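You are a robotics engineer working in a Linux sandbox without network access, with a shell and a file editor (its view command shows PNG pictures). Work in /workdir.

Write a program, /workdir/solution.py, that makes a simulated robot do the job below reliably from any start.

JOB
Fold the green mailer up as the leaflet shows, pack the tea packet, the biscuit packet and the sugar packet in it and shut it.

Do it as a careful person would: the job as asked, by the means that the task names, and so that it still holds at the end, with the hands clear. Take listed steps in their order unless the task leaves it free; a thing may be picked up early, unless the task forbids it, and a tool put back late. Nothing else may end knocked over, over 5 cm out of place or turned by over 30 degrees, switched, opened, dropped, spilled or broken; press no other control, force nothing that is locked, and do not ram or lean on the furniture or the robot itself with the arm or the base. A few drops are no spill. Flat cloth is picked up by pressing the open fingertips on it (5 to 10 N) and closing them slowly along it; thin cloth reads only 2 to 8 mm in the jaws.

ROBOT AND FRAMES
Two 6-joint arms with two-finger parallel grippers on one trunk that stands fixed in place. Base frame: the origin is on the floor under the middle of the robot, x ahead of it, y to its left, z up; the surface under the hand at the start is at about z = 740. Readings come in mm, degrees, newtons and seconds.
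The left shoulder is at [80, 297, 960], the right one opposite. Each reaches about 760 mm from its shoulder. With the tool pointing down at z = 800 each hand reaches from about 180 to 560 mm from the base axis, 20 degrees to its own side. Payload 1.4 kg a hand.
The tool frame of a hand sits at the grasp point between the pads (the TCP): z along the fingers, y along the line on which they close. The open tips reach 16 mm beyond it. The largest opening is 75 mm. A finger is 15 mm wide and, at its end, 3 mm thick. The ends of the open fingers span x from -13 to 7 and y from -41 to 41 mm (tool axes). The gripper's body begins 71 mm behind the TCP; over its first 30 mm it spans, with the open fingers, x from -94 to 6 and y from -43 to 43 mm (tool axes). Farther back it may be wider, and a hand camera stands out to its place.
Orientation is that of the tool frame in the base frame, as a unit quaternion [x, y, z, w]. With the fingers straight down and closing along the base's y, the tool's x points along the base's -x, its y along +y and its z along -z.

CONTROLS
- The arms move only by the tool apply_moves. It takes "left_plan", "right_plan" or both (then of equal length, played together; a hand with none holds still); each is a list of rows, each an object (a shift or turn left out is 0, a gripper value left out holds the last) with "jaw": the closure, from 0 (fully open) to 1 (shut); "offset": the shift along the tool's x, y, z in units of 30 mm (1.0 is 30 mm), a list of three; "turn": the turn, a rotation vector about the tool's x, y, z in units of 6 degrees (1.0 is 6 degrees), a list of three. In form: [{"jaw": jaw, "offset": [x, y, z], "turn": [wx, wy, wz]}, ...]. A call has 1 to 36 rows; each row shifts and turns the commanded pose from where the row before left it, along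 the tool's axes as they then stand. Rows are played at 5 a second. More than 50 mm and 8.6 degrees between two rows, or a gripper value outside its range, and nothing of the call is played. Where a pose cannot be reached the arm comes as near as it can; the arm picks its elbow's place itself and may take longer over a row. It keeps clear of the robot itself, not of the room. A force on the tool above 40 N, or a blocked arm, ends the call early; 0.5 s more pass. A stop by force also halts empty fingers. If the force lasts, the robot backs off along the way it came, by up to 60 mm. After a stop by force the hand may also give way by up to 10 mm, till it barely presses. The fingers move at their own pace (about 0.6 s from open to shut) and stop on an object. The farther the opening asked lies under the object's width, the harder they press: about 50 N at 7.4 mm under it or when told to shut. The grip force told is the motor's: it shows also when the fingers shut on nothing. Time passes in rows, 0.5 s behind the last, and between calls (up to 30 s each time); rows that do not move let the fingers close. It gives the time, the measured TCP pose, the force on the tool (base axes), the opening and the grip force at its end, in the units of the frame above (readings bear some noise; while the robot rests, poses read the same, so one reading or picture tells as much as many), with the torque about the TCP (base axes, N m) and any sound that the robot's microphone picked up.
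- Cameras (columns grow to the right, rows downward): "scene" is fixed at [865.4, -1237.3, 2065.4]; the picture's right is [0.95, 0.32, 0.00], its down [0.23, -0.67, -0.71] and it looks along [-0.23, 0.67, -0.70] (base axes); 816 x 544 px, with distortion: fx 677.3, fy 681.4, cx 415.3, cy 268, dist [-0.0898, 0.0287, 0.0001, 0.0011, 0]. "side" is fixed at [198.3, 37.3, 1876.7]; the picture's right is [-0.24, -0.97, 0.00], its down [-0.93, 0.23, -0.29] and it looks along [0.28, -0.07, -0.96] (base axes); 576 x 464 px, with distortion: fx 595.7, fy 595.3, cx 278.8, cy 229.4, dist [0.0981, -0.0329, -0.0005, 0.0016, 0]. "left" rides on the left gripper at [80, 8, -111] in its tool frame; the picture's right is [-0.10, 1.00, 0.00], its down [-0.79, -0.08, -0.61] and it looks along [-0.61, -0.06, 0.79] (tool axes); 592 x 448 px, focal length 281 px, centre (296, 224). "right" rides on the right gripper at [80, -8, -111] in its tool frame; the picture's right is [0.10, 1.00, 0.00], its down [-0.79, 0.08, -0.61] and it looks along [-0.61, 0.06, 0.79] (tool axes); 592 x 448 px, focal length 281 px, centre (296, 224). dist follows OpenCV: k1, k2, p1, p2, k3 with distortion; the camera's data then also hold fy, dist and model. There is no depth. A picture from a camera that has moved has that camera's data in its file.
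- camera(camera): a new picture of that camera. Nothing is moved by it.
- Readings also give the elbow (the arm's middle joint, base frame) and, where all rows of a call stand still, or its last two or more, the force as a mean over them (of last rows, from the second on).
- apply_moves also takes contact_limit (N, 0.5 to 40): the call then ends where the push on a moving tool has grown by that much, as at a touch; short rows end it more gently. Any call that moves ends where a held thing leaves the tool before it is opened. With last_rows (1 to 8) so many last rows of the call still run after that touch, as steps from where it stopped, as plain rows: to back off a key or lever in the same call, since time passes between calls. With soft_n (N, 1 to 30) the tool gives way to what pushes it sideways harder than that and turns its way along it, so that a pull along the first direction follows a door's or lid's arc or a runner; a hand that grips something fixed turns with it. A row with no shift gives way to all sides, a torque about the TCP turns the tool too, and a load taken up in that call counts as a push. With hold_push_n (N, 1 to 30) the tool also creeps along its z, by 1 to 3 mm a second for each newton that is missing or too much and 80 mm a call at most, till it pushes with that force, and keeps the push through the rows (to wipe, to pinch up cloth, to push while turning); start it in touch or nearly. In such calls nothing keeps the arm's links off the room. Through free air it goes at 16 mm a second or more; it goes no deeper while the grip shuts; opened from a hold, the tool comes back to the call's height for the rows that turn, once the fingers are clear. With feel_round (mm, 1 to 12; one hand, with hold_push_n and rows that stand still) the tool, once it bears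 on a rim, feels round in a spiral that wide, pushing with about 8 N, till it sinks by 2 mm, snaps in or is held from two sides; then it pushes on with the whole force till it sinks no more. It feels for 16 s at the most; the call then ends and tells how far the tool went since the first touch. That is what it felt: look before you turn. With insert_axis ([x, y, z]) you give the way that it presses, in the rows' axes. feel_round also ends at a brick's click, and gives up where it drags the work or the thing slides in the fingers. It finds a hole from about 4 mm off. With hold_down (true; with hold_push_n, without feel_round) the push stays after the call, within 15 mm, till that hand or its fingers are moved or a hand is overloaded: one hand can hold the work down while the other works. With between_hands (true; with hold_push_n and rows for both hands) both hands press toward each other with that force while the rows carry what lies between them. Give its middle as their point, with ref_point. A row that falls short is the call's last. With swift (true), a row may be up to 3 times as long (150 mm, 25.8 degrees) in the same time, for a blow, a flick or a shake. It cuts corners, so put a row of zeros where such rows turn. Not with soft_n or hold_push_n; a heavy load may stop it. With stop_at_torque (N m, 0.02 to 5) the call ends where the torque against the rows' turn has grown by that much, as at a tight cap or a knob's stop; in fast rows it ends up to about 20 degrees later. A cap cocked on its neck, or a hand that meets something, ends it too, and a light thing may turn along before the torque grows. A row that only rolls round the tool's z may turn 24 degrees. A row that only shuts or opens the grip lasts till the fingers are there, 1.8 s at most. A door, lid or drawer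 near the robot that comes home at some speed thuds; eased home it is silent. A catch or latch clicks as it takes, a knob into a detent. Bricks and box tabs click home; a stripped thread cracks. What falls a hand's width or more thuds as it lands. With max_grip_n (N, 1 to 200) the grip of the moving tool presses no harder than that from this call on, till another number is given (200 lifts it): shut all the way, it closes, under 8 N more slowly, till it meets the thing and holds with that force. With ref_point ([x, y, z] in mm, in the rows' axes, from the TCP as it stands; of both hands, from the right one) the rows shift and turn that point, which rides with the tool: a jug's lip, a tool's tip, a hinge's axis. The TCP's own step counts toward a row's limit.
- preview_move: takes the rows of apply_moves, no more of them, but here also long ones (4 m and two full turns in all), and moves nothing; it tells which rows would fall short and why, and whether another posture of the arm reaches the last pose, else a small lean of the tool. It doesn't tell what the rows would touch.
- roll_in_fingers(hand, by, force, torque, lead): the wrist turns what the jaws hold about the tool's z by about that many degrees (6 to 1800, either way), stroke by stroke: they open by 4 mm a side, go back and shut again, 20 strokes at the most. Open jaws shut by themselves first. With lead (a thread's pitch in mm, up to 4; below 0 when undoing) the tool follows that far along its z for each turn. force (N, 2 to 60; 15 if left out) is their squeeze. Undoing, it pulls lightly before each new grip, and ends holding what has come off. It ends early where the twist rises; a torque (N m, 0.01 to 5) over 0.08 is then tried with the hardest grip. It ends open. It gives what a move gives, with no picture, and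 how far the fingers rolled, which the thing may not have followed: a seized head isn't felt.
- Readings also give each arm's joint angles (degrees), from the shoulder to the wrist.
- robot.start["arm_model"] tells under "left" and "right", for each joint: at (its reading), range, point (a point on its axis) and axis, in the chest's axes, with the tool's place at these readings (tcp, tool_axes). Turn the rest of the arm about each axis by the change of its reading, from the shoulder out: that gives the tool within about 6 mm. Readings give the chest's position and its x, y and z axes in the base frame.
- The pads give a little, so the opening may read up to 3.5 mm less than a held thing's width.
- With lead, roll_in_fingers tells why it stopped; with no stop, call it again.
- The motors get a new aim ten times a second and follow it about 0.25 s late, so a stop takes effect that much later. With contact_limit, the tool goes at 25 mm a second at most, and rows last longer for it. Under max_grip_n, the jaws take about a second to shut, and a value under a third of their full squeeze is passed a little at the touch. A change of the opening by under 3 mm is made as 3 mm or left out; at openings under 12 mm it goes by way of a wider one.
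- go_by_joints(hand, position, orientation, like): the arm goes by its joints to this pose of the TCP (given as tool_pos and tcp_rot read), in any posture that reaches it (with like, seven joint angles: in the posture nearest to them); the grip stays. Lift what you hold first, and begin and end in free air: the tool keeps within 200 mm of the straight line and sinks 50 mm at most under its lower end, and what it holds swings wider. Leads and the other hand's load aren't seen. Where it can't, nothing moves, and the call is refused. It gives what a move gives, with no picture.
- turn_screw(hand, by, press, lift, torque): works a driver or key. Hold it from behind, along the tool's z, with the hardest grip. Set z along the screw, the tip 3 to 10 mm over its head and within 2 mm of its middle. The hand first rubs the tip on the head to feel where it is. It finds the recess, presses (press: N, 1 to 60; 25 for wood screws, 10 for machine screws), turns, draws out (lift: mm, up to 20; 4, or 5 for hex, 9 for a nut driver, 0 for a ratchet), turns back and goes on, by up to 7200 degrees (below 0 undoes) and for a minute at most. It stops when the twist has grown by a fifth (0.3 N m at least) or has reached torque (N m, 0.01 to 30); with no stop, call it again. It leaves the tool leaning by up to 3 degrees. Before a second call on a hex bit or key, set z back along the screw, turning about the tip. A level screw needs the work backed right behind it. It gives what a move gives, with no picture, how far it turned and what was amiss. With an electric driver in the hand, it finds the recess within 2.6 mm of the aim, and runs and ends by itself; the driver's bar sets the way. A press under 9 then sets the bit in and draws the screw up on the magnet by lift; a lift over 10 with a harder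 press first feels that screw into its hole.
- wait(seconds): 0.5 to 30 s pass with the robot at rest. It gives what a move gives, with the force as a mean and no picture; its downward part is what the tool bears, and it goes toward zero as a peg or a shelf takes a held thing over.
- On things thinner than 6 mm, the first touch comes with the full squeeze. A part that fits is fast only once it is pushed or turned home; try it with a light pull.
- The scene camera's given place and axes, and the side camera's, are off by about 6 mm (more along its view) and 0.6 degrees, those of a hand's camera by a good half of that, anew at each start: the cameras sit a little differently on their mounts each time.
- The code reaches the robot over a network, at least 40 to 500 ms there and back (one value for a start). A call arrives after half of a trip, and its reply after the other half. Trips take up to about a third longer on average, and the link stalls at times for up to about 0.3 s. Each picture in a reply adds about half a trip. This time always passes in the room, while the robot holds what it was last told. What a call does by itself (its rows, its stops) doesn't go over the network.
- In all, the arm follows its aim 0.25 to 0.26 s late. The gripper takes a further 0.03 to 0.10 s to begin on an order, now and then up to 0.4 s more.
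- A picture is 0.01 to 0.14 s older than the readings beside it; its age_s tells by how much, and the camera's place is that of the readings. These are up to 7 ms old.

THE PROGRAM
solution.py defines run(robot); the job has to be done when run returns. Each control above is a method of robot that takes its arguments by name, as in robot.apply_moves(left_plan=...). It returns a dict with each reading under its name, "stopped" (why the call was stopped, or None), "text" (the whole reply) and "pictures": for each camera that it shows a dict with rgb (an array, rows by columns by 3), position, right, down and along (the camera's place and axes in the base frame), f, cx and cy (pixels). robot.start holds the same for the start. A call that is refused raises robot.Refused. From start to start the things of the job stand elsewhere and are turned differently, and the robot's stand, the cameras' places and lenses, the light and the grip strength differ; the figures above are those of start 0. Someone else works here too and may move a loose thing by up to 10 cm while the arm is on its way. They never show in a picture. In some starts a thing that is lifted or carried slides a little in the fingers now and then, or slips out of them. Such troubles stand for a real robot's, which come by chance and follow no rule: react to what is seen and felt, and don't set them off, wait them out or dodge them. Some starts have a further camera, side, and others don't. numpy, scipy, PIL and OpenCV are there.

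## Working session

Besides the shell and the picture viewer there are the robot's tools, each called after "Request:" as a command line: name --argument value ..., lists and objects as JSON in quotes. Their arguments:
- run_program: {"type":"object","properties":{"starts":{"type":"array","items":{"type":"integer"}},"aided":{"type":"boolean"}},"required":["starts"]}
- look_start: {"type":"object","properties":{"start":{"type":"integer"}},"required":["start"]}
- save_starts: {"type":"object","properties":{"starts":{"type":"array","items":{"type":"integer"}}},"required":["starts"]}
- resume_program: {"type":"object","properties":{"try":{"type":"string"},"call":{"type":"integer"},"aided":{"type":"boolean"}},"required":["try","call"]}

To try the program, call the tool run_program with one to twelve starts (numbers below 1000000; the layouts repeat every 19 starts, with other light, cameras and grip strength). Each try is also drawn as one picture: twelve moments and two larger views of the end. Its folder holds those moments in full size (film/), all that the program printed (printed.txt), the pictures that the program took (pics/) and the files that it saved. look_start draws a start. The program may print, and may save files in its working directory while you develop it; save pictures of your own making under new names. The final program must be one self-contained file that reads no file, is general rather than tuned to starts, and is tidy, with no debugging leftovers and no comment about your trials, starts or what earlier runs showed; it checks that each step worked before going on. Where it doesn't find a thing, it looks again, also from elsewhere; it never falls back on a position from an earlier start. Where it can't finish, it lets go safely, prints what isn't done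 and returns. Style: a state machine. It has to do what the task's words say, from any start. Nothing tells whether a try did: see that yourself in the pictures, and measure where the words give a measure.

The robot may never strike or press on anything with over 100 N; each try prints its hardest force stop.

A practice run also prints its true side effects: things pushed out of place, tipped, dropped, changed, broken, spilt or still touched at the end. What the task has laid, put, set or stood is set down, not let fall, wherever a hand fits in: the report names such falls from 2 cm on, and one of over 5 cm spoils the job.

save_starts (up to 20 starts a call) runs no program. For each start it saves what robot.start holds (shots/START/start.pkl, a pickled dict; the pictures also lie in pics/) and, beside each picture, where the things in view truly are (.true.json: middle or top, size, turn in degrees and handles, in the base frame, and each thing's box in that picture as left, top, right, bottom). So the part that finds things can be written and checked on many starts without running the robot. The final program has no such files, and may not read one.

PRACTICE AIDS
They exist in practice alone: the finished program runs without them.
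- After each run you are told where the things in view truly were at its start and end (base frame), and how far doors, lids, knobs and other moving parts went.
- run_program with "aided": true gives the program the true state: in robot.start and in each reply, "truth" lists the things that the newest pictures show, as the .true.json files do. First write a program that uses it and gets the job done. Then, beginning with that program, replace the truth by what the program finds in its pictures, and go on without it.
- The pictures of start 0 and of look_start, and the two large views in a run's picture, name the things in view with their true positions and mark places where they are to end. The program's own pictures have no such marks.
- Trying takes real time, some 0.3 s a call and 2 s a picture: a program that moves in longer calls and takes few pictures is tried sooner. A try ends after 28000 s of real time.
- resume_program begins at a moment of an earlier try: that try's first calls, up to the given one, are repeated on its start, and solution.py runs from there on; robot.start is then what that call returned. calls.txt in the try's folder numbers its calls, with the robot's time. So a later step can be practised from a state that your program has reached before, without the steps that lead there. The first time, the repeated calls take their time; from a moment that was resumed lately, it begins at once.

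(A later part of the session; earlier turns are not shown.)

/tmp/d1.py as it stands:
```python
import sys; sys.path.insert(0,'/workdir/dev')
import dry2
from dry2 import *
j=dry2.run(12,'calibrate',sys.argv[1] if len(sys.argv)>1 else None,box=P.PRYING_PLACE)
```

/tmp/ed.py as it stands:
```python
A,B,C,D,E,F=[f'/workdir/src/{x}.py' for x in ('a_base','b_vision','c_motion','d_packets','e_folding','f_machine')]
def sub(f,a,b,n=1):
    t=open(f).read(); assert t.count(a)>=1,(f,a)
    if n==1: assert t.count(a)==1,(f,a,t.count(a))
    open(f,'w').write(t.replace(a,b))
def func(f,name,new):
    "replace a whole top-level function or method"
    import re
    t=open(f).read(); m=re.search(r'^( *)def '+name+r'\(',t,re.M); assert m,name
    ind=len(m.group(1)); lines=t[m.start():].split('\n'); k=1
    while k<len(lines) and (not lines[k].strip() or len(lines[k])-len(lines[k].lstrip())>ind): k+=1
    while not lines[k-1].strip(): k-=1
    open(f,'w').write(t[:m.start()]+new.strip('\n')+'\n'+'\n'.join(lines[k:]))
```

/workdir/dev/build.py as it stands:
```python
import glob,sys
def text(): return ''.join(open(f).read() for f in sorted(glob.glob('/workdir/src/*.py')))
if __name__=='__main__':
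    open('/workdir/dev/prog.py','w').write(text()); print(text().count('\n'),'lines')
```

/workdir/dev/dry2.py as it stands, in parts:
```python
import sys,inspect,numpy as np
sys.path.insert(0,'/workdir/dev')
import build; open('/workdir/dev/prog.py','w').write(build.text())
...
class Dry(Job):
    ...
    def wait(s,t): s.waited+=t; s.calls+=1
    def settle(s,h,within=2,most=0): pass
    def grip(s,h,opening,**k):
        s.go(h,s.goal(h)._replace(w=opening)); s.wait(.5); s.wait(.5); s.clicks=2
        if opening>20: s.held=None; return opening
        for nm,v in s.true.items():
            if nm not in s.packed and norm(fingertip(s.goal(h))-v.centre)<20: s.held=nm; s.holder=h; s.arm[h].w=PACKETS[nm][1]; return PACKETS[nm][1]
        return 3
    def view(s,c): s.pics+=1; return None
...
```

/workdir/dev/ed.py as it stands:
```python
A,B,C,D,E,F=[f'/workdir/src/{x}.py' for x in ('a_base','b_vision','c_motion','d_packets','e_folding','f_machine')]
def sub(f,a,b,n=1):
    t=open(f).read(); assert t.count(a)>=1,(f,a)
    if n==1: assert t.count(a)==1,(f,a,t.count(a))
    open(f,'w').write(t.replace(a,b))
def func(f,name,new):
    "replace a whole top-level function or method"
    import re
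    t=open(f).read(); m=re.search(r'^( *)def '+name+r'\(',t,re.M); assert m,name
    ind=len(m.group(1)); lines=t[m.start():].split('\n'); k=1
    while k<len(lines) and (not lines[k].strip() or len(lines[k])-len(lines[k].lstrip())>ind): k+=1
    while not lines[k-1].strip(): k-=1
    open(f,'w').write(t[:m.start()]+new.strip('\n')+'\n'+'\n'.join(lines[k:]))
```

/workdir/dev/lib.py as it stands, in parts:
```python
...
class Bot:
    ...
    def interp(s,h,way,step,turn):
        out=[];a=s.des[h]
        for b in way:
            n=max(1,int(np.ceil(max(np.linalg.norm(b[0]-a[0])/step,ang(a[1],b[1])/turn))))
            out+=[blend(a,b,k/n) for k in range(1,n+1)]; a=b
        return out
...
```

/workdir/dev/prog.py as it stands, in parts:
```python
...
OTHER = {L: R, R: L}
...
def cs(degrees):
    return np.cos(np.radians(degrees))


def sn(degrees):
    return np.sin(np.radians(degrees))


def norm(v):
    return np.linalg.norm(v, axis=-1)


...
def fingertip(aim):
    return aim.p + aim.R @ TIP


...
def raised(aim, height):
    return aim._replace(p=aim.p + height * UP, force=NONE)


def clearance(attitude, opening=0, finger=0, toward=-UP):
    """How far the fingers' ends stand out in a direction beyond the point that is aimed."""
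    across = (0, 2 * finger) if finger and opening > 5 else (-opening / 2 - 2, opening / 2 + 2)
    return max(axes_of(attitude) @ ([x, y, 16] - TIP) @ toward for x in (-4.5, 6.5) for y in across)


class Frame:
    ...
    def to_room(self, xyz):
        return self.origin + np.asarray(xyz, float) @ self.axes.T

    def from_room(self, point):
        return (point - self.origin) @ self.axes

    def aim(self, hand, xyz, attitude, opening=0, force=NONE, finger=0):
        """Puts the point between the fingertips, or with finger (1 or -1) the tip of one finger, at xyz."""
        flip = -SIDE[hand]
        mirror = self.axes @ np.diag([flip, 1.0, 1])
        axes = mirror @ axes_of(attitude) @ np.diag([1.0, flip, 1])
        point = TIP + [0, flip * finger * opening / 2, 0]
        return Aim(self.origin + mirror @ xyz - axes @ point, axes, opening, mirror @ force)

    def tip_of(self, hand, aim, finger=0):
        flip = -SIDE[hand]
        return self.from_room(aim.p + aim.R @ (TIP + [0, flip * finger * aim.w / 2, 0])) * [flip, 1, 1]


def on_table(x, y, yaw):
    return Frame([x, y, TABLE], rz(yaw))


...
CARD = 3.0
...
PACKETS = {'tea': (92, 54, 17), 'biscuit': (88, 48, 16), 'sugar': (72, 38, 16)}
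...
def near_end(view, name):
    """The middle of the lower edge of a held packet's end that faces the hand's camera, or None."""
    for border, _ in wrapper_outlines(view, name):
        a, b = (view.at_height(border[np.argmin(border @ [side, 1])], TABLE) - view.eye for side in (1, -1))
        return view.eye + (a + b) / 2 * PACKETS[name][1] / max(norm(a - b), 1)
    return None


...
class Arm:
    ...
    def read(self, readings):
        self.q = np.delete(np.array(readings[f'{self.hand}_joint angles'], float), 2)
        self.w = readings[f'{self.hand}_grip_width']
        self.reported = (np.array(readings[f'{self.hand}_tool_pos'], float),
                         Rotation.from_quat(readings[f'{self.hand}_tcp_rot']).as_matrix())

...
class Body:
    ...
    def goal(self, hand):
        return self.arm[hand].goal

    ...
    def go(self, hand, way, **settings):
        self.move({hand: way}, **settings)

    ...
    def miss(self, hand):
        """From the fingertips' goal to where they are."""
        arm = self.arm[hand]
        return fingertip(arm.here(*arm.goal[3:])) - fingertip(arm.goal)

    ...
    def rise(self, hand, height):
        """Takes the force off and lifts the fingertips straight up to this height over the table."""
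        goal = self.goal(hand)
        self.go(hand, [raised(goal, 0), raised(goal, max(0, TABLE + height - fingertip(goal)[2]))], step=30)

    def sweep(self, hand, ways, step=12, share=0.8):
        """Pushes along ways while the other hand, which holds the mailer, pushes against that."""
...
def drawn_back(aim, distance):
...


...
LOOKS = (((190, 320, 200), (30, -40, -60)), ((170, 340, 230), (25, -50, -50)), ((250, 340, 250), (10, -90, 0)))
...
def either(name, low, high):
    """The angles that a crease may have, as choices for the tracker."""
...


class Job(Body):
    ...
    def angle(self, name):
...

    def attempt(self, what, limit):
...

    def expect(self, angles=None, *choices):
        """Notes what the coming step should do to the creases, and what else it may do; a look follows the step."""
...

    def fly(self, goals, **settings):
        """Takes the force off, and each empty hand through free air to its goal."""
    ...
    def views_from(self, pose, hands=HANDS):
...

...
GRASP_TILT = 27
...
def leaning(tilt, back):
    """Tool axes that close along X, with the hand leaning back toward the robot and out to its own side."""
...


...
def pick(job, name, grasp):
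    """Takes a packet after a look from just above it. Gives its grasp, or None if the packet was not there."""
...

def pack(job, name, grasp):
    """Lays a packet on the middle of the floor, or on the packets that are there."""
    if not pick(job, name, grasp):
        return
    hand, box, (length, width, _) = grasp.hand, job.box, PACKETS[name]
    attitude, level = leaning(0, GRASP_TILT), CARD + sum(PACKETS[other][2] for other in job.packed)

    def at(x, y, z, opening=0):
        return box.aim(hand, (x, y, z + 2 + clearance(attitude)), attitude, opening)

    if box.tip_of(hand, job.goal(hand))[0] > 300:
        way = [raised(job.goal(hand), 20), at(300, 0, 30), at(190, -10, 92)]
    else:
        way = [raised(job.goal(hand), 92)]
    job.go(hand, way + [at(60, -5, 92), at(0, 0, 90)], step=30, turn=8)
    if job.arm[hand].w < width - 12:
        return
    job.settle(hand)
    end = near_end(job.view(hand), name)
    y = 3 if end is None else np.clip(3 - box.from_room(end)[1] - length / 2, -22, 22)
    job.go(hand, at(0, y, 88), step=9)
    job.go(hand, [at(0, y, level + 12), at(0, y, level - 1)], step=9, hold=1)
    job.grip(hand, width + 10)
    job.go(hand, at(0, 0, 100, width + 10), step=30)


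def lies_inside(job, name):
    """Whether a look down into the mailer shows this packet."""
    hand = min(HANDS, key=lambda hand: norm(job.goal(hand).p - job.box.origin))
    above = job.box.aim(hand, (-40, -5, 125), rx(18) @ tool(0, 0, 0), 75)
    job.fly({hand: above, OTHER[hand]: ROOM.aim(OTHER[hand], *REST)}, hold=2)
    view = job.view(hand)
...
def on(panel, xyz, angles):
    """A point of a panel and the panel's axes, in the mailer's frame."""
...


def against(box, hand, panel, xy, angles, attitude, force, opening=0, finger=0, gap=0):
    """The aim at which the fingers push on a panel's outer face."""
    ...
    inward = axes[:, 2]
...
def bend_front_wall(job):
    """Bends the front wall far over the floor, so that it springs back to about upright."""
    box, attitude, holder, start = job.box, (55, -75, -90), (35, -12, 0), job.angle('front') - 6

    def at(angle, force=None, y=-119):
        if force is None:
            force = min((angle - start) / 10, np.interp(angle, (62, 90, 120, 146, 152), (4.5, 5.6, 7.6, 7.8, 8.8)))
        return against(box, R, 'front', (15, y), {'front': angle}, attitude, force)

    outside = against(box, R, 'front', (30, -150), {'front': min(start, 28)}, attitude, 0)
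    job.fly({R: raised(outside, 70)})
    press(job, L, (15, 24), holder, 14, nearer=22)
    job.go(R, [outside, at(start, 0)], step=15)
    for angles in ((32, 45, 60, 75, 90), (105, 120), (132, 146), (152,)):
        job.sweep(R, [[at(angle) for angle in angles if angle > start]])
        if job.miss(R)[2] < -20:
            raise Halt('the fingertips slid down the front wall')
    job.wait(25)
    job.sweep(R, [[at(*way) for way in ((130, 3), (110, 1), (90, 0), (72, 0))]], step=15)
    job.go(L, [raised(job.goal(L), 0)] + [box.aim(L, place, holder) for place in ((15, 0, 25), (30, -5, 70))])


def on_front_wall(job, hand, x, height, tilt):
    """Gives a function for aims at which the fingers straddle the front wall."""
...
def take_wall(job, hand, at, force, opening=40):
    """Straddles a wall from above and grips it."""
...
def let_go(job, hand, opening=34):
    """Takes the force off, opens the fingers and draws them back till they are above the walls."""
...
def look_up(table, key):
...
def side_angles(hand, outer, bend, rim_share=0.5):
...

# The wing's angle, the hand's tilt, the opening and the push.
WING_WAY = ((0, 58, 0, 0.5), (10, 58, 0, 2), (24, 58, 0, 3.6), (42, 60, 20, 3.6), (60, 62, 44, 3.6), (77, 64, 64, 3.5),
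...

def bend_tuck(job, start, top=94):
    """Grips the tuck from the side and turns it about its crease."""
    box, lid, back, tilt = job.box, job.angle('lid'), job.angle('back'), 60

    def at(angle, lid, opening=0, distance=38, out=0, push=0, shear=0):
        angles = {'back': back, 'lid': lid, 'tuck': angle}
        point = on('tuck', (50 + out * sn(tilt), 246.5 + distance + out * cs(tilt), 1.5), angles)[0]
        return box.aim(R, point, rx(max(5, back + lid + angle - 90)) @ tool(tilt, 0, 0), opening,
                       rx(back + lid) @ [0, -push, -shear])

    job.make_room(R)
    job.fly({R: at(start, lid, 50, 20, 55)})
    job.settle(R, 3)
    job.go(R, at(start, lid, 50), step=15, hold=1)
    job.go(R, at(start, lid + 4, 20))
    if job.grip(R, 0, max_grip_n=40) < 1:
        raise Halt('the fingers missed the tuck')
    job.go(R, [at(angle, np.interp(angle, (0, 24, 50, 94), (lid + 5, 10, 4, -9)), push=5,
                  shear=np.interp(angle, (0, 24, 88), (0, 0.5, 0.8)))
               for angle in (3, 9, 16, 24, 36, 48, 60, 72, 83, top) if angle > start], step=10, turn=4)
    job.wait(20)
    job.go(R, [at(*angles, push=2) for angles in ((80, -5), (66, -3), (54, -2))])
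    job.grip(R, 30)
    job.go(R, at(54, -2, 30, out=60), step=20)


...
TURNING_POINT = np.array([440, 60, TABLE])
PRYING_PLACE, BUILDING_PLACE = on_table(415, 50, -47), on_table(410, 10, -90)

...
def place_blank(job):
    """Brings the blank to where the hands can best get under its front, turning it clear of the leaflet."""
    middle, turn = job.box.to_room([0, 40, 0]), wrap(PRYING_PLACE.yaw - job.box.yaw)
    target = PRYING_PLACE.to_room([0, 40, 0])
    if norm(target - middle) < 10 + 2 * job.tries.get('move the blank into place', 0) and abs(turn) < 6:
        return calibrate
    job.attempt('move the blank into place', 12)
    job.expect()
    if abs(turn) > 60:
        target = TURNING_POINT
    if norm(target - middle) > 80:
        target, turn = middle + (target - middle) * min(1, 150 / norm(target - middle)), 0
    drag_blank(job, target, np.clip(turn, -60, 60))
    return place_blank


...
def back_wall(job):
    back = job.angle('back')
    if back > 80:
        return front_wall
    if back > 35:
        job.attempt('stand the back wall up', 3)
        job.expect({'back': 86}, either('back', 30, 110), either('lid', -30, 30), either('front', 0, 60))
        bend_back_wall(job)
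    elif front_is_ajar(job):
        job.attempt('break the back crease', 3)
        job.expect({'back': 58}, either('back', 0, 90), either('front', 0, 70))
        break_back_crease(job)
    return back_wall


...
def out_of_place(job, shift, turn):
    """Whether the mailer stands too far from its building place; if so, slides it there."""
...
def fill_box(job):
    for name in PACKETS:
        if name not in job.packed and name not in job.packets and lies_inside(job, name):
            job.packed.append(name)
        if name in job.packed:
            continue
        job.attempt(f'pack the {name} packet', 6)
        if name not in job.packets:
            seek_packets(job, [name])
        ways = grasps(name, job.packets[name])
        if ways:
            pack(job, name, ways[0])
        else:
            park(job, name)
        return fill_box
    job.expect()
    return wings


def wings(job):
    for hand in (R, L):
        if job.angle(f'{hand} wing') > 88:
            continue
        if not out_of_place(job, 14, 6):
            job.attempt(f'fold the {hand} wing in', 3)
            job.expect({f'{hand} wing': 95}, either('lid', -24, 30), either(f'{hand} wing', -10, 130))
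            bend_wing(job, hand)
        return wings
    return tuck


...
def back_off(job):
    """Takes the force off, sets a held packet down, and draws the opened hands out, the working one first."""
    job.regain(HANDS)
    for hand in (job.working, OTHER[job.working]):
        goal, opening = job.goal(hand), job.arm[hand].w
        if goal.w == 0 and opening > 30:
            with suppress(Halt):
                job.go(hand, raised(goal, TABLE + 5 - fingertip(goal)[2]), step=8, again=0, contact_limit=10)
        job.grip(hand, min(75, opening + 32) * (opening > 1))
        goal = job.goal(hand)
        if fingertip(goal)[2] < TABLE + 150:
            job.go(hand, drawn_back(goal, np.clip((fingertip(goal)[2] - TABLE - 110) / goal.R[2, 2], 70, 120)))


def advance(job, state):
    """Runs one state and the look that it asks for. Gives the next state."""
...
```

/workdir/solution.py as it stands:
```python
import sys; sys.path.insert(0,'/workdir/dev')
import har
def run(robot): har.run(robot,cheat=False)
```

```bash
cd /workdir; cat > /tmp/e3.py <<'EOF'
import sys; sys.path.insert(0,'/workdir/dev')
from ed import *
s=open(E).read()
a=s.index("# The wing's angle, the hand's tilt"); b=s.index("def bend_tuck")
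s=s[:a]+'''# The wing's angle, the distance from its crease, the lid's angle under the push, the hand's tilt, opening and push.
WING_WAY = np.array([(24, 52, 6, 58, 0, 3.6), (42, 46, 6, 60, 20, 3.6), (60, 41, 4, 62, 44, 3.6), (77, 38, 2, 64, 64, 3.5),
                     (93, 37, 0, 66, 68, 3.3), (108, 39, -1, 68, 68, 3.1), (124, 42, -2, 70, 62, 2.6),
                     (138, 44, -3, 70, 48, 2)])


def bend_wing(job, hand, start):
    """Pushes a wing round, then pinches it against the lid, so that it springs back to just past square."""
    box, holder, lid, back = job.box, OTHER[hand], job.angle('lid'), job.angle('back')

    def at(angle, load, gap=0, farther=0):
        distance, loaded, tilt, opening, push = look_up(WING_WAY, angle)
        angles = {'back': back + load * (90.5 - back), 'lid': lid + load * (loaded - lid), 'right wing': angle}
        xy = 82 + distance + farther, np.interp(angle, (24, 60), (189, 196))
        return against(box, hand, 'right wing', xy, angles, (tilt, 0, 0), load * push, opening, 1, gap)

    def pinch(x, angle):
        gap = (82 - x) * sn(angle) / -cs(angle)
        return box.aim(hand, on('lid', (x, 196, 1.5 + gap / 2), {'back': 90, 'lid': -3})[0], (70, 0, 0), 3 + gap)

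    job.fly({hand: box.aim(hand, (200, 70, 170), (50, 0, 0))})
    hold = on_front_wall(job, holder, 40, 50, 38)
    take_wall(job, holder, hold, 50, 32)
    job.go(holder, hold(down=14))
    job.go(hand, [at(start, 0, 14, 41), at(start, 0, 14)])
    job.settle(hand, 3)
    way = [at(angle, min(1, 0.15 + (angle - start) / 28)) for angle in [start, start + 10, *range(0, 139, 6)]
           if angle in (start, start + 10) or angle > start + 12]
    job.sweep(hand, [way[first:first + 4] for first in range(0, len(way), 4)], step=6)
    job.go(hand, [pinch(44, 142), pinch(41, 150), pinch(40, 166)], step=3, hold=3)
    job.wait(3)
    job.go(hand, [pinch(41, 148), at(135, 0.4), at(120, 0.1), at(100, 0), at(85, 0), at(85, 0, 50)], step=12)
    let_go(job, holder, 32)


'''+s[b:]
open(E,'w').write(s)
sub(E,'''    way = [at(angle, min(1, 0.15 + (angle - start) / 28)) for angle in [start, start + 10, *range(0, 139, 6)]
           if angle in (start, start + 10) or angle > start + 12]
    job.sweep(hand, [way[first:first + 4] for first in range(0, len(way), 4)], step=6)
''','''    way = [at(angle, min(1, 0.15 + (angle - start) / 28)) for angle in np.linspace(start, 138, 15)]
    job.sweep(hand, [way[first:first + 3] for first in range(0, len(way), 3)], step=6)
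''')
sub(F,'''        if job.angle(f'{hand} wing') > 88:
            continue
''','''        start = job.angle(f'{hand} wing')
        if start > 94 - 2 * job.tries.get(f'fold the {hand} wing in', 0):
            continue
''')
sub(F,'''job.expect({f'{hand} wing': 95}, either('lid', -24, 30), either(f'{hand} wing', -10, 130))
            bend_wing(job, hand)''','''job.expect({f'{hand} wing': 97}, either('lid', -24, 30), either(f'{hand} wing', -40, 130))
            bend_wing(job, hand, start)''')
sub(F,'''job.expect({'back': 86}, either('back', 30, 110), either('lid', -30, 30), either('front', 0, 60))''',
'''job.expect({'back': 86}, either('back', 30, 110), either('lid', -30, 30), either('front', 0, 60),
                   either('right wing', -40, 0))''')
sub(E,'''    box, attitude, holder, start = job.box, (55, -75, -90), (35, -12, 0), job.angle('front') - 6
''','''    box, holder, start = job.box, (35, -12, 0), job.angle('front') - 6

    def attitude(angle):
        return 55, np.interp(angle, (35, 75), (-56, -75)), -90
''')
sub(E,"{'front': angle}, attitude, force)","{'front': angle}, attitude(angle), force)")
sub(E,"{'front': min(start, 28)}, attitude, 0)","{'front': min(start, 28)}, attitude(0), 0)")
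func(D,'pack','''def pack(job, name, grasp):
    """Lays a packet on the middle of the floor, or on the packets there. If it meets something, takes it back."""
    if not pick(job, name, grasp):
        return
    job.expect()
    hand, box, (length, width, _) = grasp.hand, job.box, PACKETS[name]
    attitude, level = leaning(0, GRASP_TILT), CARD + sum(PACKETS[other][2] for other in job.packed)

    def at(x, y, z, opening=0):
        return box.aim(hand, (x, y, z + 2 + clearance(attitude)), attitude, opening)

    taken = job.goal(hand)
    if box.tip_of(hand, taken)[0] > 300:
        way = [raised(taken, 20), at(300, 0, 40), at(200, -10, 110), at(60, -5, 110)]
    else:
        way = [raised(taken, 110), at(60, -5, 110)]
    job.go(hand, way + [at(0, 0, 105), at(0, 0, 92)], step=30, turn=8)
    if job.arm[hand].w < width - 12:
        return
    job.settle(hand)
    end = near_end(job.view(hand), name)
    y = 3 if end is None else np.clip(3 - box.from_room(end)[1] - length / 2, -22, 22)
    job.go(hand, at(0, y, 90), step=9)
    for height in (58, level - 1):
        job.go(hand, at(0, y, height), step=9, hold=1)
        if job.miss(hand)[2] > 14:
            job.go(hand, [at(0, y, 110)] + way[::-1] + [taken], step=30, turn=8)
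            break
    job.grip(hand, width + 10)
    job.rise(hand, 105)
''')
EOF
python3 /tmp/e3.py; cat > /tmp/d2.py <<'EOF'
import sys; sys.path.insert(0,'/workdir/dev')
import dry2
from dry2 import *
Dry.CARDS=False
base={'back':90,'lid':-9,'front':90}
for h in HANDS: base.update({**side_angles(h,90,180),f'{h} front ear':90,f'{h} back ear':90})
for box in (on_table(410,10,-90),on_table(424,10,-84),on_table(424,10,-96),on_table(396,10,-90)):
    j=Dry(12); j.tracker.angles.update(base); j.tracker.box=box; j.true={}; j.views_from(LOOKS[0]); print('box',box.origin,box.yaw)
    for h,s in ((R,-30),(R,36),(R,85),(L,0),(L,85)):
        print(h,s); bend_wing(j,h,s); j.views_from(LOOKS[0])
for box in (on_table(415,50,-47),on_table(403,50,-55),on_table(403,50,-41),on_table(430,50,-55),on_table(430,50,-41),on_table(415,64,-53),on_table(415,36,-53)):
    j=Dry(12); j.tracker.box=box; j.true={}; j.views_from(LOOKS[0]); print('box',box.origin,box.yaw)
    for f,a in ((pry_ear,{'right front ear':30}),(break_front_crease,{'front':29}),(break_back_crease,{'back':58}),(bend_back_wall,{'back':85}),(bend_front_wall,{})):
        f(j); j.tracker.angles.update(a); j.views_from(LOOKS[0])
EOF
python3 /tmp/d2.py 2>&1 | cut -c1-200
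```

```text
box [410.  10. 740.] -90.0
right -30
right 36
right 85
left 0
left 85
box [424.  10. 740.] -84.0
right -30
   bend_wing:1655 | reach right=0(3/6) ik right=-16(3/6 [  4.  78.  14.  91.  32. -93.]) 
right 36
right 85
left 0
left 85
box [424.  10. 740.] -96.00000000000001
right -30
right 36
right 85
left 0
   fly:1011 < bend_wing:1651 | ik left=1(12/13 [  -1.   51.   51.   87.   41. -101.]) 
   bend_wing:1655 | ik left=4(0/5 [  -1.   53.   52.   84.   38. -102.]) 
left 85
   fly:1011 < bend_wing:1651 | ik left=1(12/13 [  -1.   51.   51.   87.   41. -101.]) 
box [396.  10. 740.] -90.0
right -30
right 36
right 85
left 0
left 85
box [415.  50. 740.] -47.0
   pry_ear:1322 | CMDhands=40(2/3 j5 body) 
   bend_back_wall:1406 | table left=2(1/2 body) 
   sweep:892 < bend_front_wall:1430 | hands=31(3/4 body body) 
   sweep:892 < bend_front_wall:1430 | CMDhands=37(0/1 body body) hands=28(0/1 body body) 
   sweep:892 < bend_front_wall:1434 | hands=35(0/8 body body) 
box [403.  50. 740.] -55.0
   fly:1011 < break_back_crease:1376 | board right=-1(5/6 cam) 
   break_back_crease:1378 | board right=-1(0/2 cam) CMDboard right=-1(0/2 cam) ik right=2(1/2 [ 22.  44. 164. -86.  66.  76.]) 
   break_back_crease:1380 | ik right=5(0/5 [ 23.  43. 161. -83.  66.  76.]) board right=9(0/5 cam) CMDboard right=9(0/5 cam) 
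   break_back_crease:1389 | board right=4(2/3 cam) 
   bend_back_wall:1406 | table left=2(1/2 body) 
   bend_front_wall:1428 | board right=2(1/8 cam) CMDboard right=2(1/8 cam) 
   sweep:892 < bend_front_wall:1430 | hands=31(3/4 body body) 
   sweep:892 < bend_front_wall:1430 | CMDhands=36(0/1 body body) hands=28(0/1 body body) 
   sweep:892 < bend_front_wall:1434 | hands=35(0/8 body body) 
box [403.  50. 740.] -41.0
   pry_ear:1322 | CMDhands=36(2/3 j5 body) 
   bend_back_wall:1406 | table left=2(1/2 body) 
   sweep:892 < bend_front_wall:1430 | hands=31(3/4 body body) 
   sweep:892 < bend_front_wall:1430 | CMDhands=37(0/1 body body) hands=28(0/1 body body) 
   sweep:892 < bend_front_wall:1434 | hands=35(0/8 body body) 
box [430.  50. 740.] -55.0
   bend_back_wall:1406 | table left=2(1/2 body) 
   sweep:892 < bend_front_wall:1430 | hands=31(3/4 body body) 
   sweep:892 < bend_front_wall:1430 | hands=28(0/1 body body) 
   sweep:892 < bend_front_wall:1434 | hands=35(0/8 body body) 
box [430.  50. 740.] -41.0
   pry_ear:1322 | CMDhands=38(2/3 j5 body) 
   pry_ear:1322 | CMDhands=35(2/3 j5 body) 
   break_back_crease:1384 | reach right=8(15/16) 
   break_back_crease:1385 | reach right=18(0/5) 
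   bend_back_wall:1406 | table left=2(1/2 body) 
   sweep:892 < bend_front_wall:1430 | hands=31(3/4 body body) 
   sweep:892 < bend_front_wall:1430 | hands=28(0/1 body body) 
   sweep:892 < bend_front_wall:1434 | hands=35(0/8 body body) 
box [415.  64. 740.] -52.99999999999999
   bend_back_wall:1406 | table left=2(1/2 body) 
   sweep:892 < bend_front_wall:1430 | hands=31(3/4 body body) 
   sweep:892 < bend_front_wall:1430 | CMDhands=35(0/1 body body) hands=28(0/1 body body) 
   sweep:892 < bend_front_wall:1434 | hands=35(0/8 body body) 
box [415.  36. 740.] -52.99999999999999
   bend_back_wall:1406 | table left=2(1/2 body) 
   sweep:892 < bend_front_wall:1430 | hands=31(3/4 body body) 
   sweep:892 < bend_front_wall:1430 | hands=28(0/1 body body) 
   sweep:892 < bend_front_wall:1434 | hands=35(0/8 body body) 
```

```bash
cd /workdir; cat > /tmp/e4.py <<'EOF'
import sys; sys.path.insert(0,'/workdir/dev')
from ed import *
sub(E,"[at(start, 0, 14, 41), at(start, 0, 14)]","[at(start, 0, 14, 28), at(start, 0, 14)]")
sub(F,"out_of_place(job, 14, 6):\n            job.attempt(f'fold the {hand} wing","out_of_place(job, 12, 5):\n            job.attempt(f'fold the {hand} wing")
sub(F,"on_table(415, 50, -47)","on_table(418, 50, -46)")
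sub(F,'''    if norm(target - middle) < 10 + 2 * job.tries.get('move the blank into place', 0) and abs(turn) < 6:
''','''    nearer = (PRYING_PLACE.to_room([0, -230, 0]) - job.box.to_room([0, -230, 0]))[0]
    if max(norm(target - middle), nearer) < 10 + 2 * job.tries.get('move the blank into place', 0) and abs(turn) < 6:
''')
sub(F,'''        if fingertip(goal)[2] < TABLE + 150:
            job.go(hand, drawn_back(goal, np.clip((fingertip(goal)[2] - TABLE - 110) / goal.R[2, 2], 70, 120)))
''','''        if fingertip(goal)[2] < TABLE + 150:
            with suppress(Halt):
                job.go(hand, drawn_back(goal, np.clip((fingertip(goal)[2] - TABLE - 110) / goal.R[2, 2], 70, 120)))
            job.rise(hand, 110)
''')
sub(F,'''    job.expect()
    return wings
''','''    return wings
''')
EOF
python3 /tmp/e4.py; python3 /tmp/d2.py 2>&1 | cut -c1-200 | head -24; python3 /tmp/d1.py | grep -v "^[a-z_]* \[" | cut -c1-200
```

```text
box [410.  10. 740.] -90.0
right -30
right 36
right 85
left 0
left 85
box [424.  10. 740.] -84.0
right -30
   bend_wing:1655 | reach right=7(3/6) ik right=4(3/6 [  6.  68.  32.  80.  32. -91.]) 
right 36
right 85
left 0
left 85
box [424.  10. 740.] -96.00000000000001
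right -30
right 36
right 85
left 0
   fly:1011 < bend_wing:1651 | ik left=1(12/13 [  -1.   51.   51.   87.   41. -101.]) 
   bend_wing:1655 | ik left=5(0/5 [  -1.   53.   53.   83.   38. -101.]) 
left 85
   fly:1011 < bend_wing:1651 | ik left=1(12/13 [  -1.   51.   51.   87.   41. -101.]) 
box [396.  10. 740.] -90.0
right -30
   pry_ear:1322 < front_is_ajar:1800 < back_wall:1813 | CMDhands=39(2/3 j5 body) 
   fly:1011 < views_from:1022 |  | l:front=0,f+0,3/17
   fly:1011 < views_from:1022 |  | l:floor=0,f-0,3/15
   bend_back_wall:1406 < back_wall:1812 | table left=2(1/2 body) 
   fly:1011 < views_from:1022 |  | r:floor=0,f-0,2/13 r:front=-1,body,2/13 r:right front ear=2,body,2/13
   sweep:892 < bend_front_wall:1430 < front_wall:1827 | hands=31(3/4 body body) 
   sweep:892 < bend_front_wall:1430 < front_wall:1827 | CMDhands=37(0/1 body body) hands=28(0/1 body body) 
   sweep:892 < bend_front_wall:1434 < front_wall:1827 | hands=35(0/8 body body) 
   fly:1011 < views_from:1022 |  | l:floor=0,f-0,3/21
   fly:1011 < views_from:1022 |  | r:floor=0,f+0,3/21
   roll_side:1594 < lock_side:1621 < side_walls:1894 | hands=23(4/5 j5 j5) 
   let_go:1458 < lock_side:1623 < side_walls:1894 | CMDhands=27(1/3 j5 j5) hands=23(0/3 j5 j5) 
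   let_go:1459 < lock_side:1623 | hands=23(0/1 j5 j5) 
   roll_side:1594 < lock_side:1621 < side_walls:1894 | hands=24(4/5 j5 j5) CMDhands=37(4/5 j5 j5) 
   seat_side:1608 < lock_side:1625 < side_walls:1894 | CMDhands=30(0/10 j5 j5) hands=24(0/10 j5 j5) 
   seat_side:1609 < lock_side:1625 < side_walls:1894 | hands=36(0/4 j5 j5) 
   rise:883 < pack:1232 < fill_box:1914 | tea left=5(0/5 f-0) | l:lid=5,f+2,1/5 l:tuck=6,f+2,4/5
   rise:883 < pack:1232 < fill_box:1914 | biscuit left=5(0/4 f-0) | l:lid=5,f+2,1/4 l:tuck=6,f+2,3/4
   rise:883 < pack:1232 < fill_box:1914 | sugar right=5(0/4 f-0) | r:lid=5,f+2,1/4 r:tuck=6,f+2,3/4
   fly:1011 < bend_wing:1651 < wings:1929 | hands=32(5/9 j5 body) 
   bend_tuck:1682 < tuck:1941 | ik right=4(24/25 [ 25.  29. 149. -84.  55. -87.]) 
layout 12 rows 2680 calls 375 pics 60 wait 161.0 tries {'measure the arms against the blank': 1, 'lift a corner of the blank': 1, 'break the front crease': 1, 'break the back crease': 1, 'stand the ba
```

```bash
cd /workdir; for s in 61 71 73 74 41 29 38; do grep LOOK runs/094_start$s/log.txt | tail -1 | cut -c1-330; done; sed -n 1,40p dev/vw.py
```

```text
  LOOK 0.8s 552 conf 0.75 box (428.0, 17.0, 741.0, -93.0, 0) err [-3.2 -5.5] 0.1 | fron?=89 back?=91(+4) lid?=91(-8) tuck?=88 Loute=90 Lrim=90 Linne=89 LFear=90 LBear=90 Lwing=98 Route=90 Rrim=92 Rinne=88 RFear=90 RBear?=90 Rwing=98
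  LOOK 0.8s 565 conf 0.73 box (427.0, 9.0, 741.0, -91.0, 0) err [-5.8  1.7] -0.6 | fron?=89 back?=91(+5) lid?=91(-9) tuck?=88 Loute=90 Lrim=89 Linne=90 LFear=90 LBear=90 Lwing=97 Route=90 Rrim=90 Rinne=89 RFear=90 RBear?=90 Rwing=98
  LOOK 0.8s 554 conf 0.76 box (432.0, 19.0, 741.0, -92.0, 0) err [-5.4 -3.3] -0.2 | fron?=89 back?=91(+5) lid?=91(-10) tuck?=88(+3) Loute=90 Lrim=90 Linne=90 LFear=90 LBear=90 Lwing=97 Route=90 Rrim=91 Rinne=89 RFear=90 RBear?=90 Rwing=98
  LOOK 0.8s 599 conf 0.74 box (424.0, 15.0, 741.0, -92.0, 0) err [-3.6 -1.9] -0.5 | fron?=89 back?=91(+4) lid?=92(-8) tuck?=88 Loute=90 Lrim=90 Linne=89 LFear=90 LBear=90 Lwing=97 Route=90 Rrim=91 Rinne=88 RFear=90 RBear?=90 Rwing=98
  LOOK 0.7s 587 conf 0.84 box (425.0, 15.0, 741.0, -92.0, 0) err [-5.7 -3.1] 0.1 | fron?=89 back?=91 lid?=91(-3) tuck?=88 Loute=90 Lrim=89 Linne=90 LFear=90 LBear=90 Lwing=95 Route=90 Rrim=90 Rinne=89 RFear=90 RBear?=90 Rwing=99
  LOOK 0.8s 580 conf 0.78 box (437.0, 7.0, 741.0, -93.0, 0) err [-4.2  1.1] 0.3 | fron?=89 back?=91(+3) lid?=92(-7) tuck?=88 Loute=90 Lrim=90 Linne=90 LFear=90 LBear=90 Lwing=98 Route=90 Rrim=91 Rinne=88 RFear=90 RBear?=90 Rwing=99
  LOOK 0.7s 637 conf 0.80 box (434.0, 12.0, 741.0, -92.0, 0) err [-4.3 -1.2] 0.4 | fron?=89 back?=91 lid?=92(-4) tuck?=88 Loute=90 Lrim=90 Linne=90 LFear=90 LBear=90 Lwing=98 Route=90 Rrim=90 Rinne=89 RFear=90 RBear?=90 Rwing=99
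import sys,glob,pickle,copy,numpy as np
sys.path.insert(0,'/workdir/dev')
import build; open('/workdir/dev/prog.py','w').write(build.text())
import prog as P
from prog import *
np.set_printoptions(precision=1,suppress=True,linewidth=220)
def rd(run,start): return glob.glob(f'/workdir/runs/{run:03d}_start{start}')[0]
def load(d,a=0,b=9999):
    out=[]
    for f in sorted(glob.glob(d+'/v*.pkl')):
        n=int(f[-8:-4])
        if a<=n<=b:
            x=pickle.load(open(f,'rb')); v=View(x['pic'],x['cam'],x['w']) if x['cam'] in HANDS else View(x['pic']); v.meta=x; v.n=n; out.append(v)
    return out
def draw(v,shape,scale=1):
    im=cv2.resize(np.ascontiguousarray(v.picture['rgb']),None,fx=scale,fy=scale,interpolation=cv2.INTER_CUBIC); e=shape.edges(v)
    for p,c in zip(e.pixel,e.clear): cv2.circle(im,tuple(np.round((p+.5)*scale-.5).astype(int).tolist()),1,(255,0,0) if c else (0,80,255),-1)
    return im
def sheet(ims,cols=2,out='/workdir/tmp/a.png'):
    h,w=ims[0].shape[:2]; W=np.zeros((h*((len(ims)+cols-1)//cols),w*cols,3),np.uint8)
    for i,im in enumerate(ims): W[i//cols*h:i//cols*h+h,i%cols*w:i%cols*w+w]=im
    cv2.imwrite(out,W[...,::-1])
```

View /workdir/runs/094_start71/film.png

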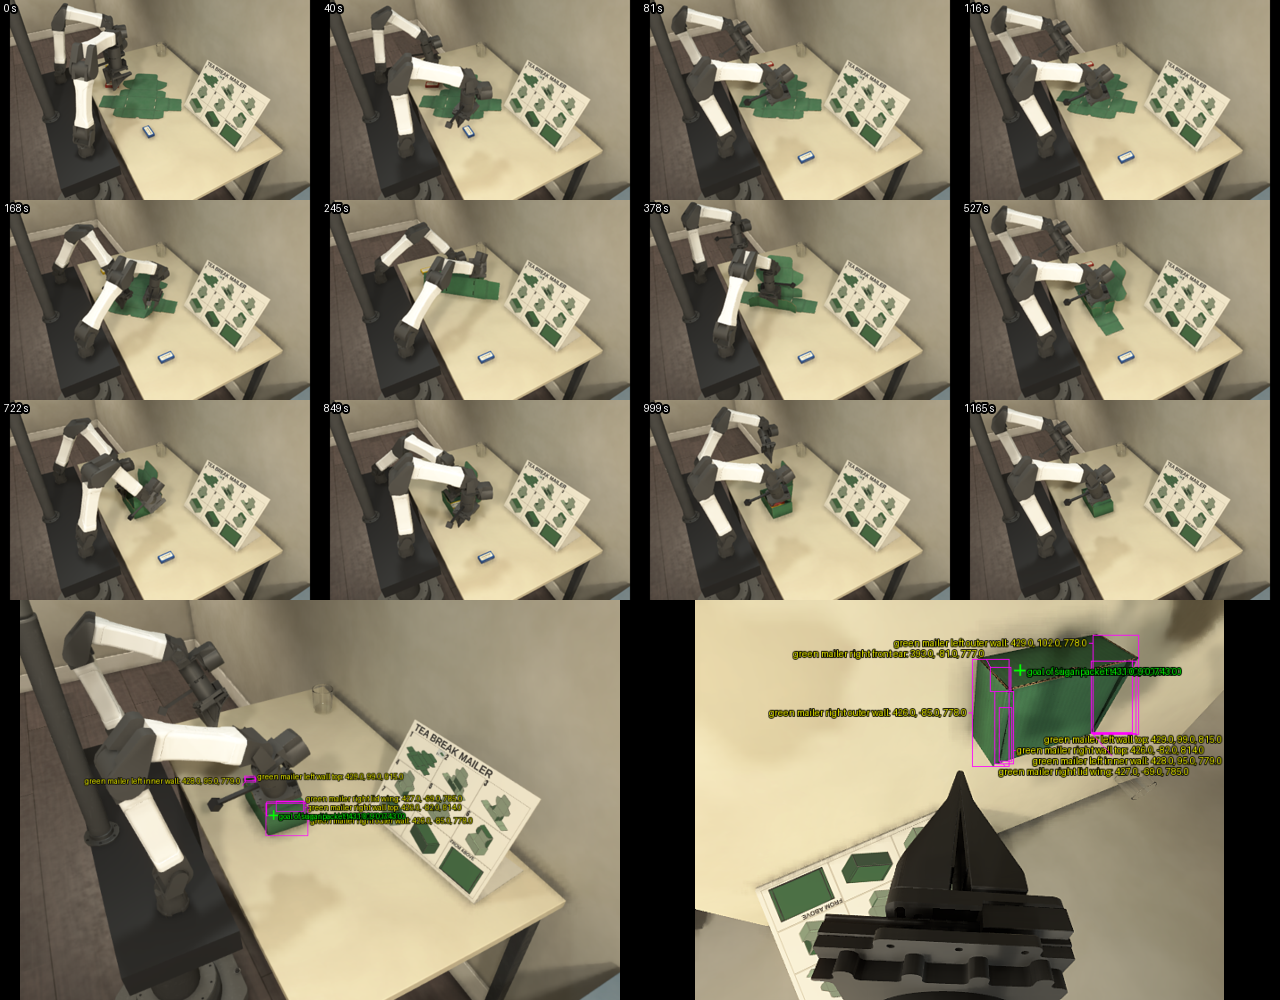

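```bash
cd /workdir; ls src dev; wc -l src/*.py; cat dev/sol.sh
```

```text
dev:
__pycache__
avg.py
bot.py
build.py
cal3.py
calfit.py
calfit2.py
common.py
d.py
dry.py
dry2.py
ed.py
fm.py
geo.py
har.py
herr.py
kin.py
lg.sh
lib.py
m.py
model.py
mont.py
out.sh
plan.py
prog.py
show.sh
sol.sh
srch.py
steps.py
tries.py
vw.py

src:
a_base.py
b_vision.py
c_motion.py
d_packets.py
e_folding.py
f_machine.py
  259 src/a_base.py
  431 src/b_vision.py
  362 src/c_motion.py
  191 src/d_packets.py
  485 src/e_folding.py
  266 src/f_machine.py
 1994 total
#!/bin/bash
python3 /workdir/dev/build.py
printf "import sys; sys.path.insert(0,'/workdir/dev')\nimport har\ndef run(robot): har.run(robot,$1)\n" > /workdir/solution.py
```

```bash
cd /workdir; cat src/f_machine.py
```

```text
# ---------------------------------------------------------------- the states
# Each state checks what the last look showed, does one step if that is still needed, and names the next state.

TURNING_POINT = np.array([440, 60, TABLE])
PRYING_PLACE, BUILDING_PLACE = on_table(418, 50, -46), on_table(410, 10, -90)


def survey(job):
    job.attempt('find the flat mailer', 3)
    views = [view for pose in SURVEY for view in job.views_from(pose)]
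    for hand in HANDS:
        job.tracker.sight_fingertips([view for view in views if view.hand == hand])
    if not (job.tracker.find(views) and job.calibrate(views)):
        return survey
    note_packets(job, views, PACKETS)
    return clear_table


def clear_table(job):
    """Parks the packets beside the working area, the outermost first."""
    lost = [name for name in PACKETS if name not in job.packets]
    if lost:
        seek_packets(job, lost)
    astray = [name for name, packet in job.packets.items() if not parked(name, packet)]
    if not astray:
        job.expect()
        return place_blank
    name = max(astray, key=lambda name: abs(job.packets[name].centre[1]))
    job.attempt(f'put the {name} packet aside', 6)
    park(job, name)
    return clear_table


def place_blank(job):
    """Brings the blank to where the hands can best get under its front, turning it clear of the leaflet."""
    middle, turn = job.box.to_room([0, 40, 0]), wrap(PRYING_PLACE.yaw - job.box.yaw)
    target = PRYING_PLACE.to_room([0, 40, 0])
    nearer = (PRYING_PLACE.to_room([0, -230, 0]) - job.box.to_room([0, -230, 0]))[0]
    if max(norm(target - middle), nearer) < 10 + 2 * job.tries.get('move the blank into place', 0) and abs(turn) < 6:
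        return calibrate
    job.attempt('move the blank into place', 12)
    job.expect()
    if abs(turn) > 60:
        target = TURNING_POINT
    if norm(target - middle) > 80:
        target, turn = middle + (target - middle) * min(1, 150 / norm(target - middle)), 0
    drag_blank(job, target, np.clip(turn, -60, 60))
    return place_blank


def calibrate(job):
    job.attempt('measure the arms against the blank', 3)
    if job.calibrate([view for pose in CALIBRATION for view in job.views_from(pose)]):
        return back_wall
    job.expect()
    return place_blank


def front_is_ajar(job):
    """Whether a finger fits under the front wall. If not, lifts that by its ear, or first pries the ear up."""
    if job.angle('front') > 15:
        return True
    if job.angle('right front ear') > 17:
        job.attempt('break the front crease', 4)
        job.expect({'front': 28, 'right front ear': 12}, either('front', 0, 70), either('right front ear', -20, 70))
        break_front_crease(job)
    else:
        job.attempt('lift a corner of the blank', 6)
        job.expect({'right front ear': 30}, either('right front ear', 0, 80))
        pry_ear(job)
    return False


def back_wall(job):
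    back = job.angle('back')
    if back > 80:
        return front_wall
    if back > 35:
        job.attempt('stand the back wall up', 3)
        job.expect({'back': 86}, either('back', 30, 110), either('lid', -30, 30), either('front', 0, 60),
                   either('right wing', -40, 0))
        bend_back_wall(job)
    elif front_is_ajar(job):
        job.attempt('break the back crease', 3)
        job.expect({'back': 58}, either('back', 0, 90), either('front', 0, 70))
        break_back_crease(job)
    return back_wall


def front_wall(job):
    if job.angle('front') > 80:
        return square_up
    if front_is_ajar(job):
        job.attempt('stand the front wall up', 3)
        job.expect({'front': 87, 'left front ear': -20, 'right front ear': -20}, either('front', 10, 110),
                   *[either(f'{hand} front ear', -48, 20) for hand in HANDS])
        bend_front_wall(job)
    return front_wall


def out_of_place(job, shift, turn):
    """Whether the mailer stands too far from its building place; if so, slides it there."""
    if norm(job.box.origin - BUILDING_PLACE.origin) < shift and abs(wrap(job.box.yaw - BUILDING_PLACE.yaw)) < turn:
        return False
    job.attempt('slide the mailer into place', 8)
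    job.expect(None, either('back', 60, 100), either('front', 60, 100))
    slide_box(job, BUILDING_PLACE)
    return True


def square_up(job):
    return square_up if out_of_place(job, 10, 5) else ears


def loose_ears(job, hand):
    """The ears that stand out over a flat side wall and would jam it, each with its angle."""
    least = 79 - 4 * max(0, job.tries.get(f'fold the {hand} ears in', 0) - 1)
    angles = {wall: job.angle(f'{hand} {wall} ear') for wall in ('front', 'back')}
    return {wall: angle for wall, angle in angles.items() if angle < least and job.angle(f'{hand} outer') < 28}


def ears(job):
    for hand in (R, L):
        todo = loose_ears(job, hand)
        if todo and not out_of_place(job, 20, 8):
            job.attempt(f'fold the {hand} ears in', 5)
            job.expect({f'{hand} {wall} ear': 84 for wall in todo}, either('back', 60, 100), either('front', 60, 100),
                       *[either(f'{hand} {wall} ear', -40, 130) for wall in ('front', 'back')])
            job.fly({hand: job.box.aim(hand, (170, -80, 130), EAR_ATTITUDES['front'][0, 1:])})
            press(job, OTHER[hand], (20, 20), rx(17) @ tool(20, 0, 0), 20, above=90)
            for wall, start in todo.items():
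                bend_ear(job, hand, wall, start)
        if todo:
            return ears
    return side_walls


def side_choices(hand):
    bends = [(10, 0.5), (40, 0.8), (70, 0.8), (100, 0.8), (100, 0.5), (140, 0.6), (180, 0.5)]
    return [side_angles(hand, outer, *bend) for outer in range(0, 97, 6) for bend in bends if outer > 30 or bend[0] < 50]


def side_walls(job):
    for hand in (L, R):
        if hand in job.locked:
            continue
        if loose_ears(job, hand):
            return ears
        if out_of_place(job, 20, 8):
            return side_walls
        first, outer = not job.locked, job.angle(f'{hand} outer')
        if outer < 28:
            job.attempt(f'raise the {hand} side wall', 3)
            job.expect(side_angles(hand, 50, 12), side_choices(hand), either('back', 60, 100))
            raise_side(job, hand)
        elif first and job.angle('back') < 84 and job.tries.get('right the back wall', 0) < 2:
            job.attempt('right the back wall', 2)
            job.expect(None, either('back', 60, 100))
            right_back_wall(job, OTHER[hand])
            job.rise(OTHER[hand], 95)
        else:
            job.attempt(f'lock the {hand} side wall', 3)
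            job.expect(side_angles(hand, 50, 110, 0.4), side_choices(hand), either('back', 60, 100))
            if lock_side(job, hand, first):
                job.locked.append(hand)
                job.tracker.fix({**side_angles(hand, 89.7, 180), f'{hand} front ear': 89.5, f'{hand} back ear': 89.5})
                job.expect({'front': 89, 'back': 89},
                           *[either(f'{OTHER[hand]} {wall} ear', 50, 100) for wall in ('front', 'back') if first])
        return side_walls
    return fill_box


def fill_box(job):
    for name in PACKETS:
        if name not in job.packed and name not in job.packets and lies_inside(job, name):
            job.packed.append(name)
        if name in job.packed:
            continue
        job.attempt(f'pack the {name} packet', 6)
        if name not in job.packets:
            seek_packets(job, [name])
        ways = grasps(name, job.packets[name])
        if ways:
            pack(job, name, ways[0])
        else:
            park(job, name)
        return fill_box
    return wings


def wings(job):
    for hand in (R, L):
        start = job.angle(f'{hand} wing')
        if start > 94 - 2 * job.tries.get(f'fold the {hand} wing in', 0):
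            continue
        if not out_of_place(job, 12, 5):
            job.attempt(f'fold the {hand} wing in', 3)
            job.expect({f'{hand} wing': 97}, either('lid', -24, 30), either(f'{hand} wing', -40, 130))
            bend_wing(job, hand, start)
        return wings
    return tuck


def tuck(job):
    start = job.angle('tuck')
    if start > 42:
        return lid
    if not out_of_place(job, 14, 6):
        job.attempt('fold the tuck', 3)
        job.expect({'tuck': 52}, either('lid', -24, 30), either('tuck', 0, 110))
        bend_tuck(job, start)
    return tuck


def lid(job):
    if job.angle('lid') + job.angle('back') > 175:
        return None
    job.attempt('shut the lid', 3)
    start = job.angle('tuck'), job.angle('lid') + job.angle('back') - 90.5
    job.expect({'lid': 90, 'tuck': 88, 'back': 90}, [{'lid': a, 'tuck': b} for a in range(-4, 97, 5) for b in (55, 70, 88)])
    shut_lid(job, *start)
    return lid


def back_off(job):
    """Takes the force off, sets a held packet down, and draws the opened hands out, the working one first."""
    job.regain(HANDS)
    for hand in (job.working, OTHER[job.working]):
        goal, opening = job.goal(hand), job.arm[hand].w
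        if goal.w == 0 and opening > 30:
            with suppress(Halt):
                job.go(hand, raised(goal, TABLE + 5 - fingertip(goal)[2]), step=8, again=0, contact_limit=10)
        job.grip(hand, min(75, opening + 32) * (opening > 1))
        goal = job.goal(hand)
        if fingertip(goal)[2] < TABLE + 150:
            with suppress(Halt):
                job.go(hand, drawn_back(goal, np.clip((fingertip(goal)[2] - TABLE - 110) / goal.R[2, 2], 70, 120)))
            job.rise(hand, 110)


def advance(job, state):
    """Runs one state and the look that it asks for. Gives the next state."""
    try:
        if job.choices is not None:
            job.look()
        return state(job)
    except (Halt, job.robot.Refused) as reason:
        print(f'{state.__name__}: {reason}')
        job.attempt('go on without stops', 12)
        back_off(job)
        return state


def run(robot):
    job, state = Job(robot), survey
    try:
        while state:
            state = advance(job, state)
    except (GiveUp, Halt, robot.Refused) as reason:
        with suppress(Halt, robot.Refused):
            back_off(job)
        undone = ['folding the mailer up'] * (len(job.locked) < len(HANDS))
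        undone += [f'packing the {name} packet' for name in PACKETS if name not in job.packed]
        print(f'Stopped: {reason}. Not done: {", ".join(undone + ["shutting the mailer"])}.')
```

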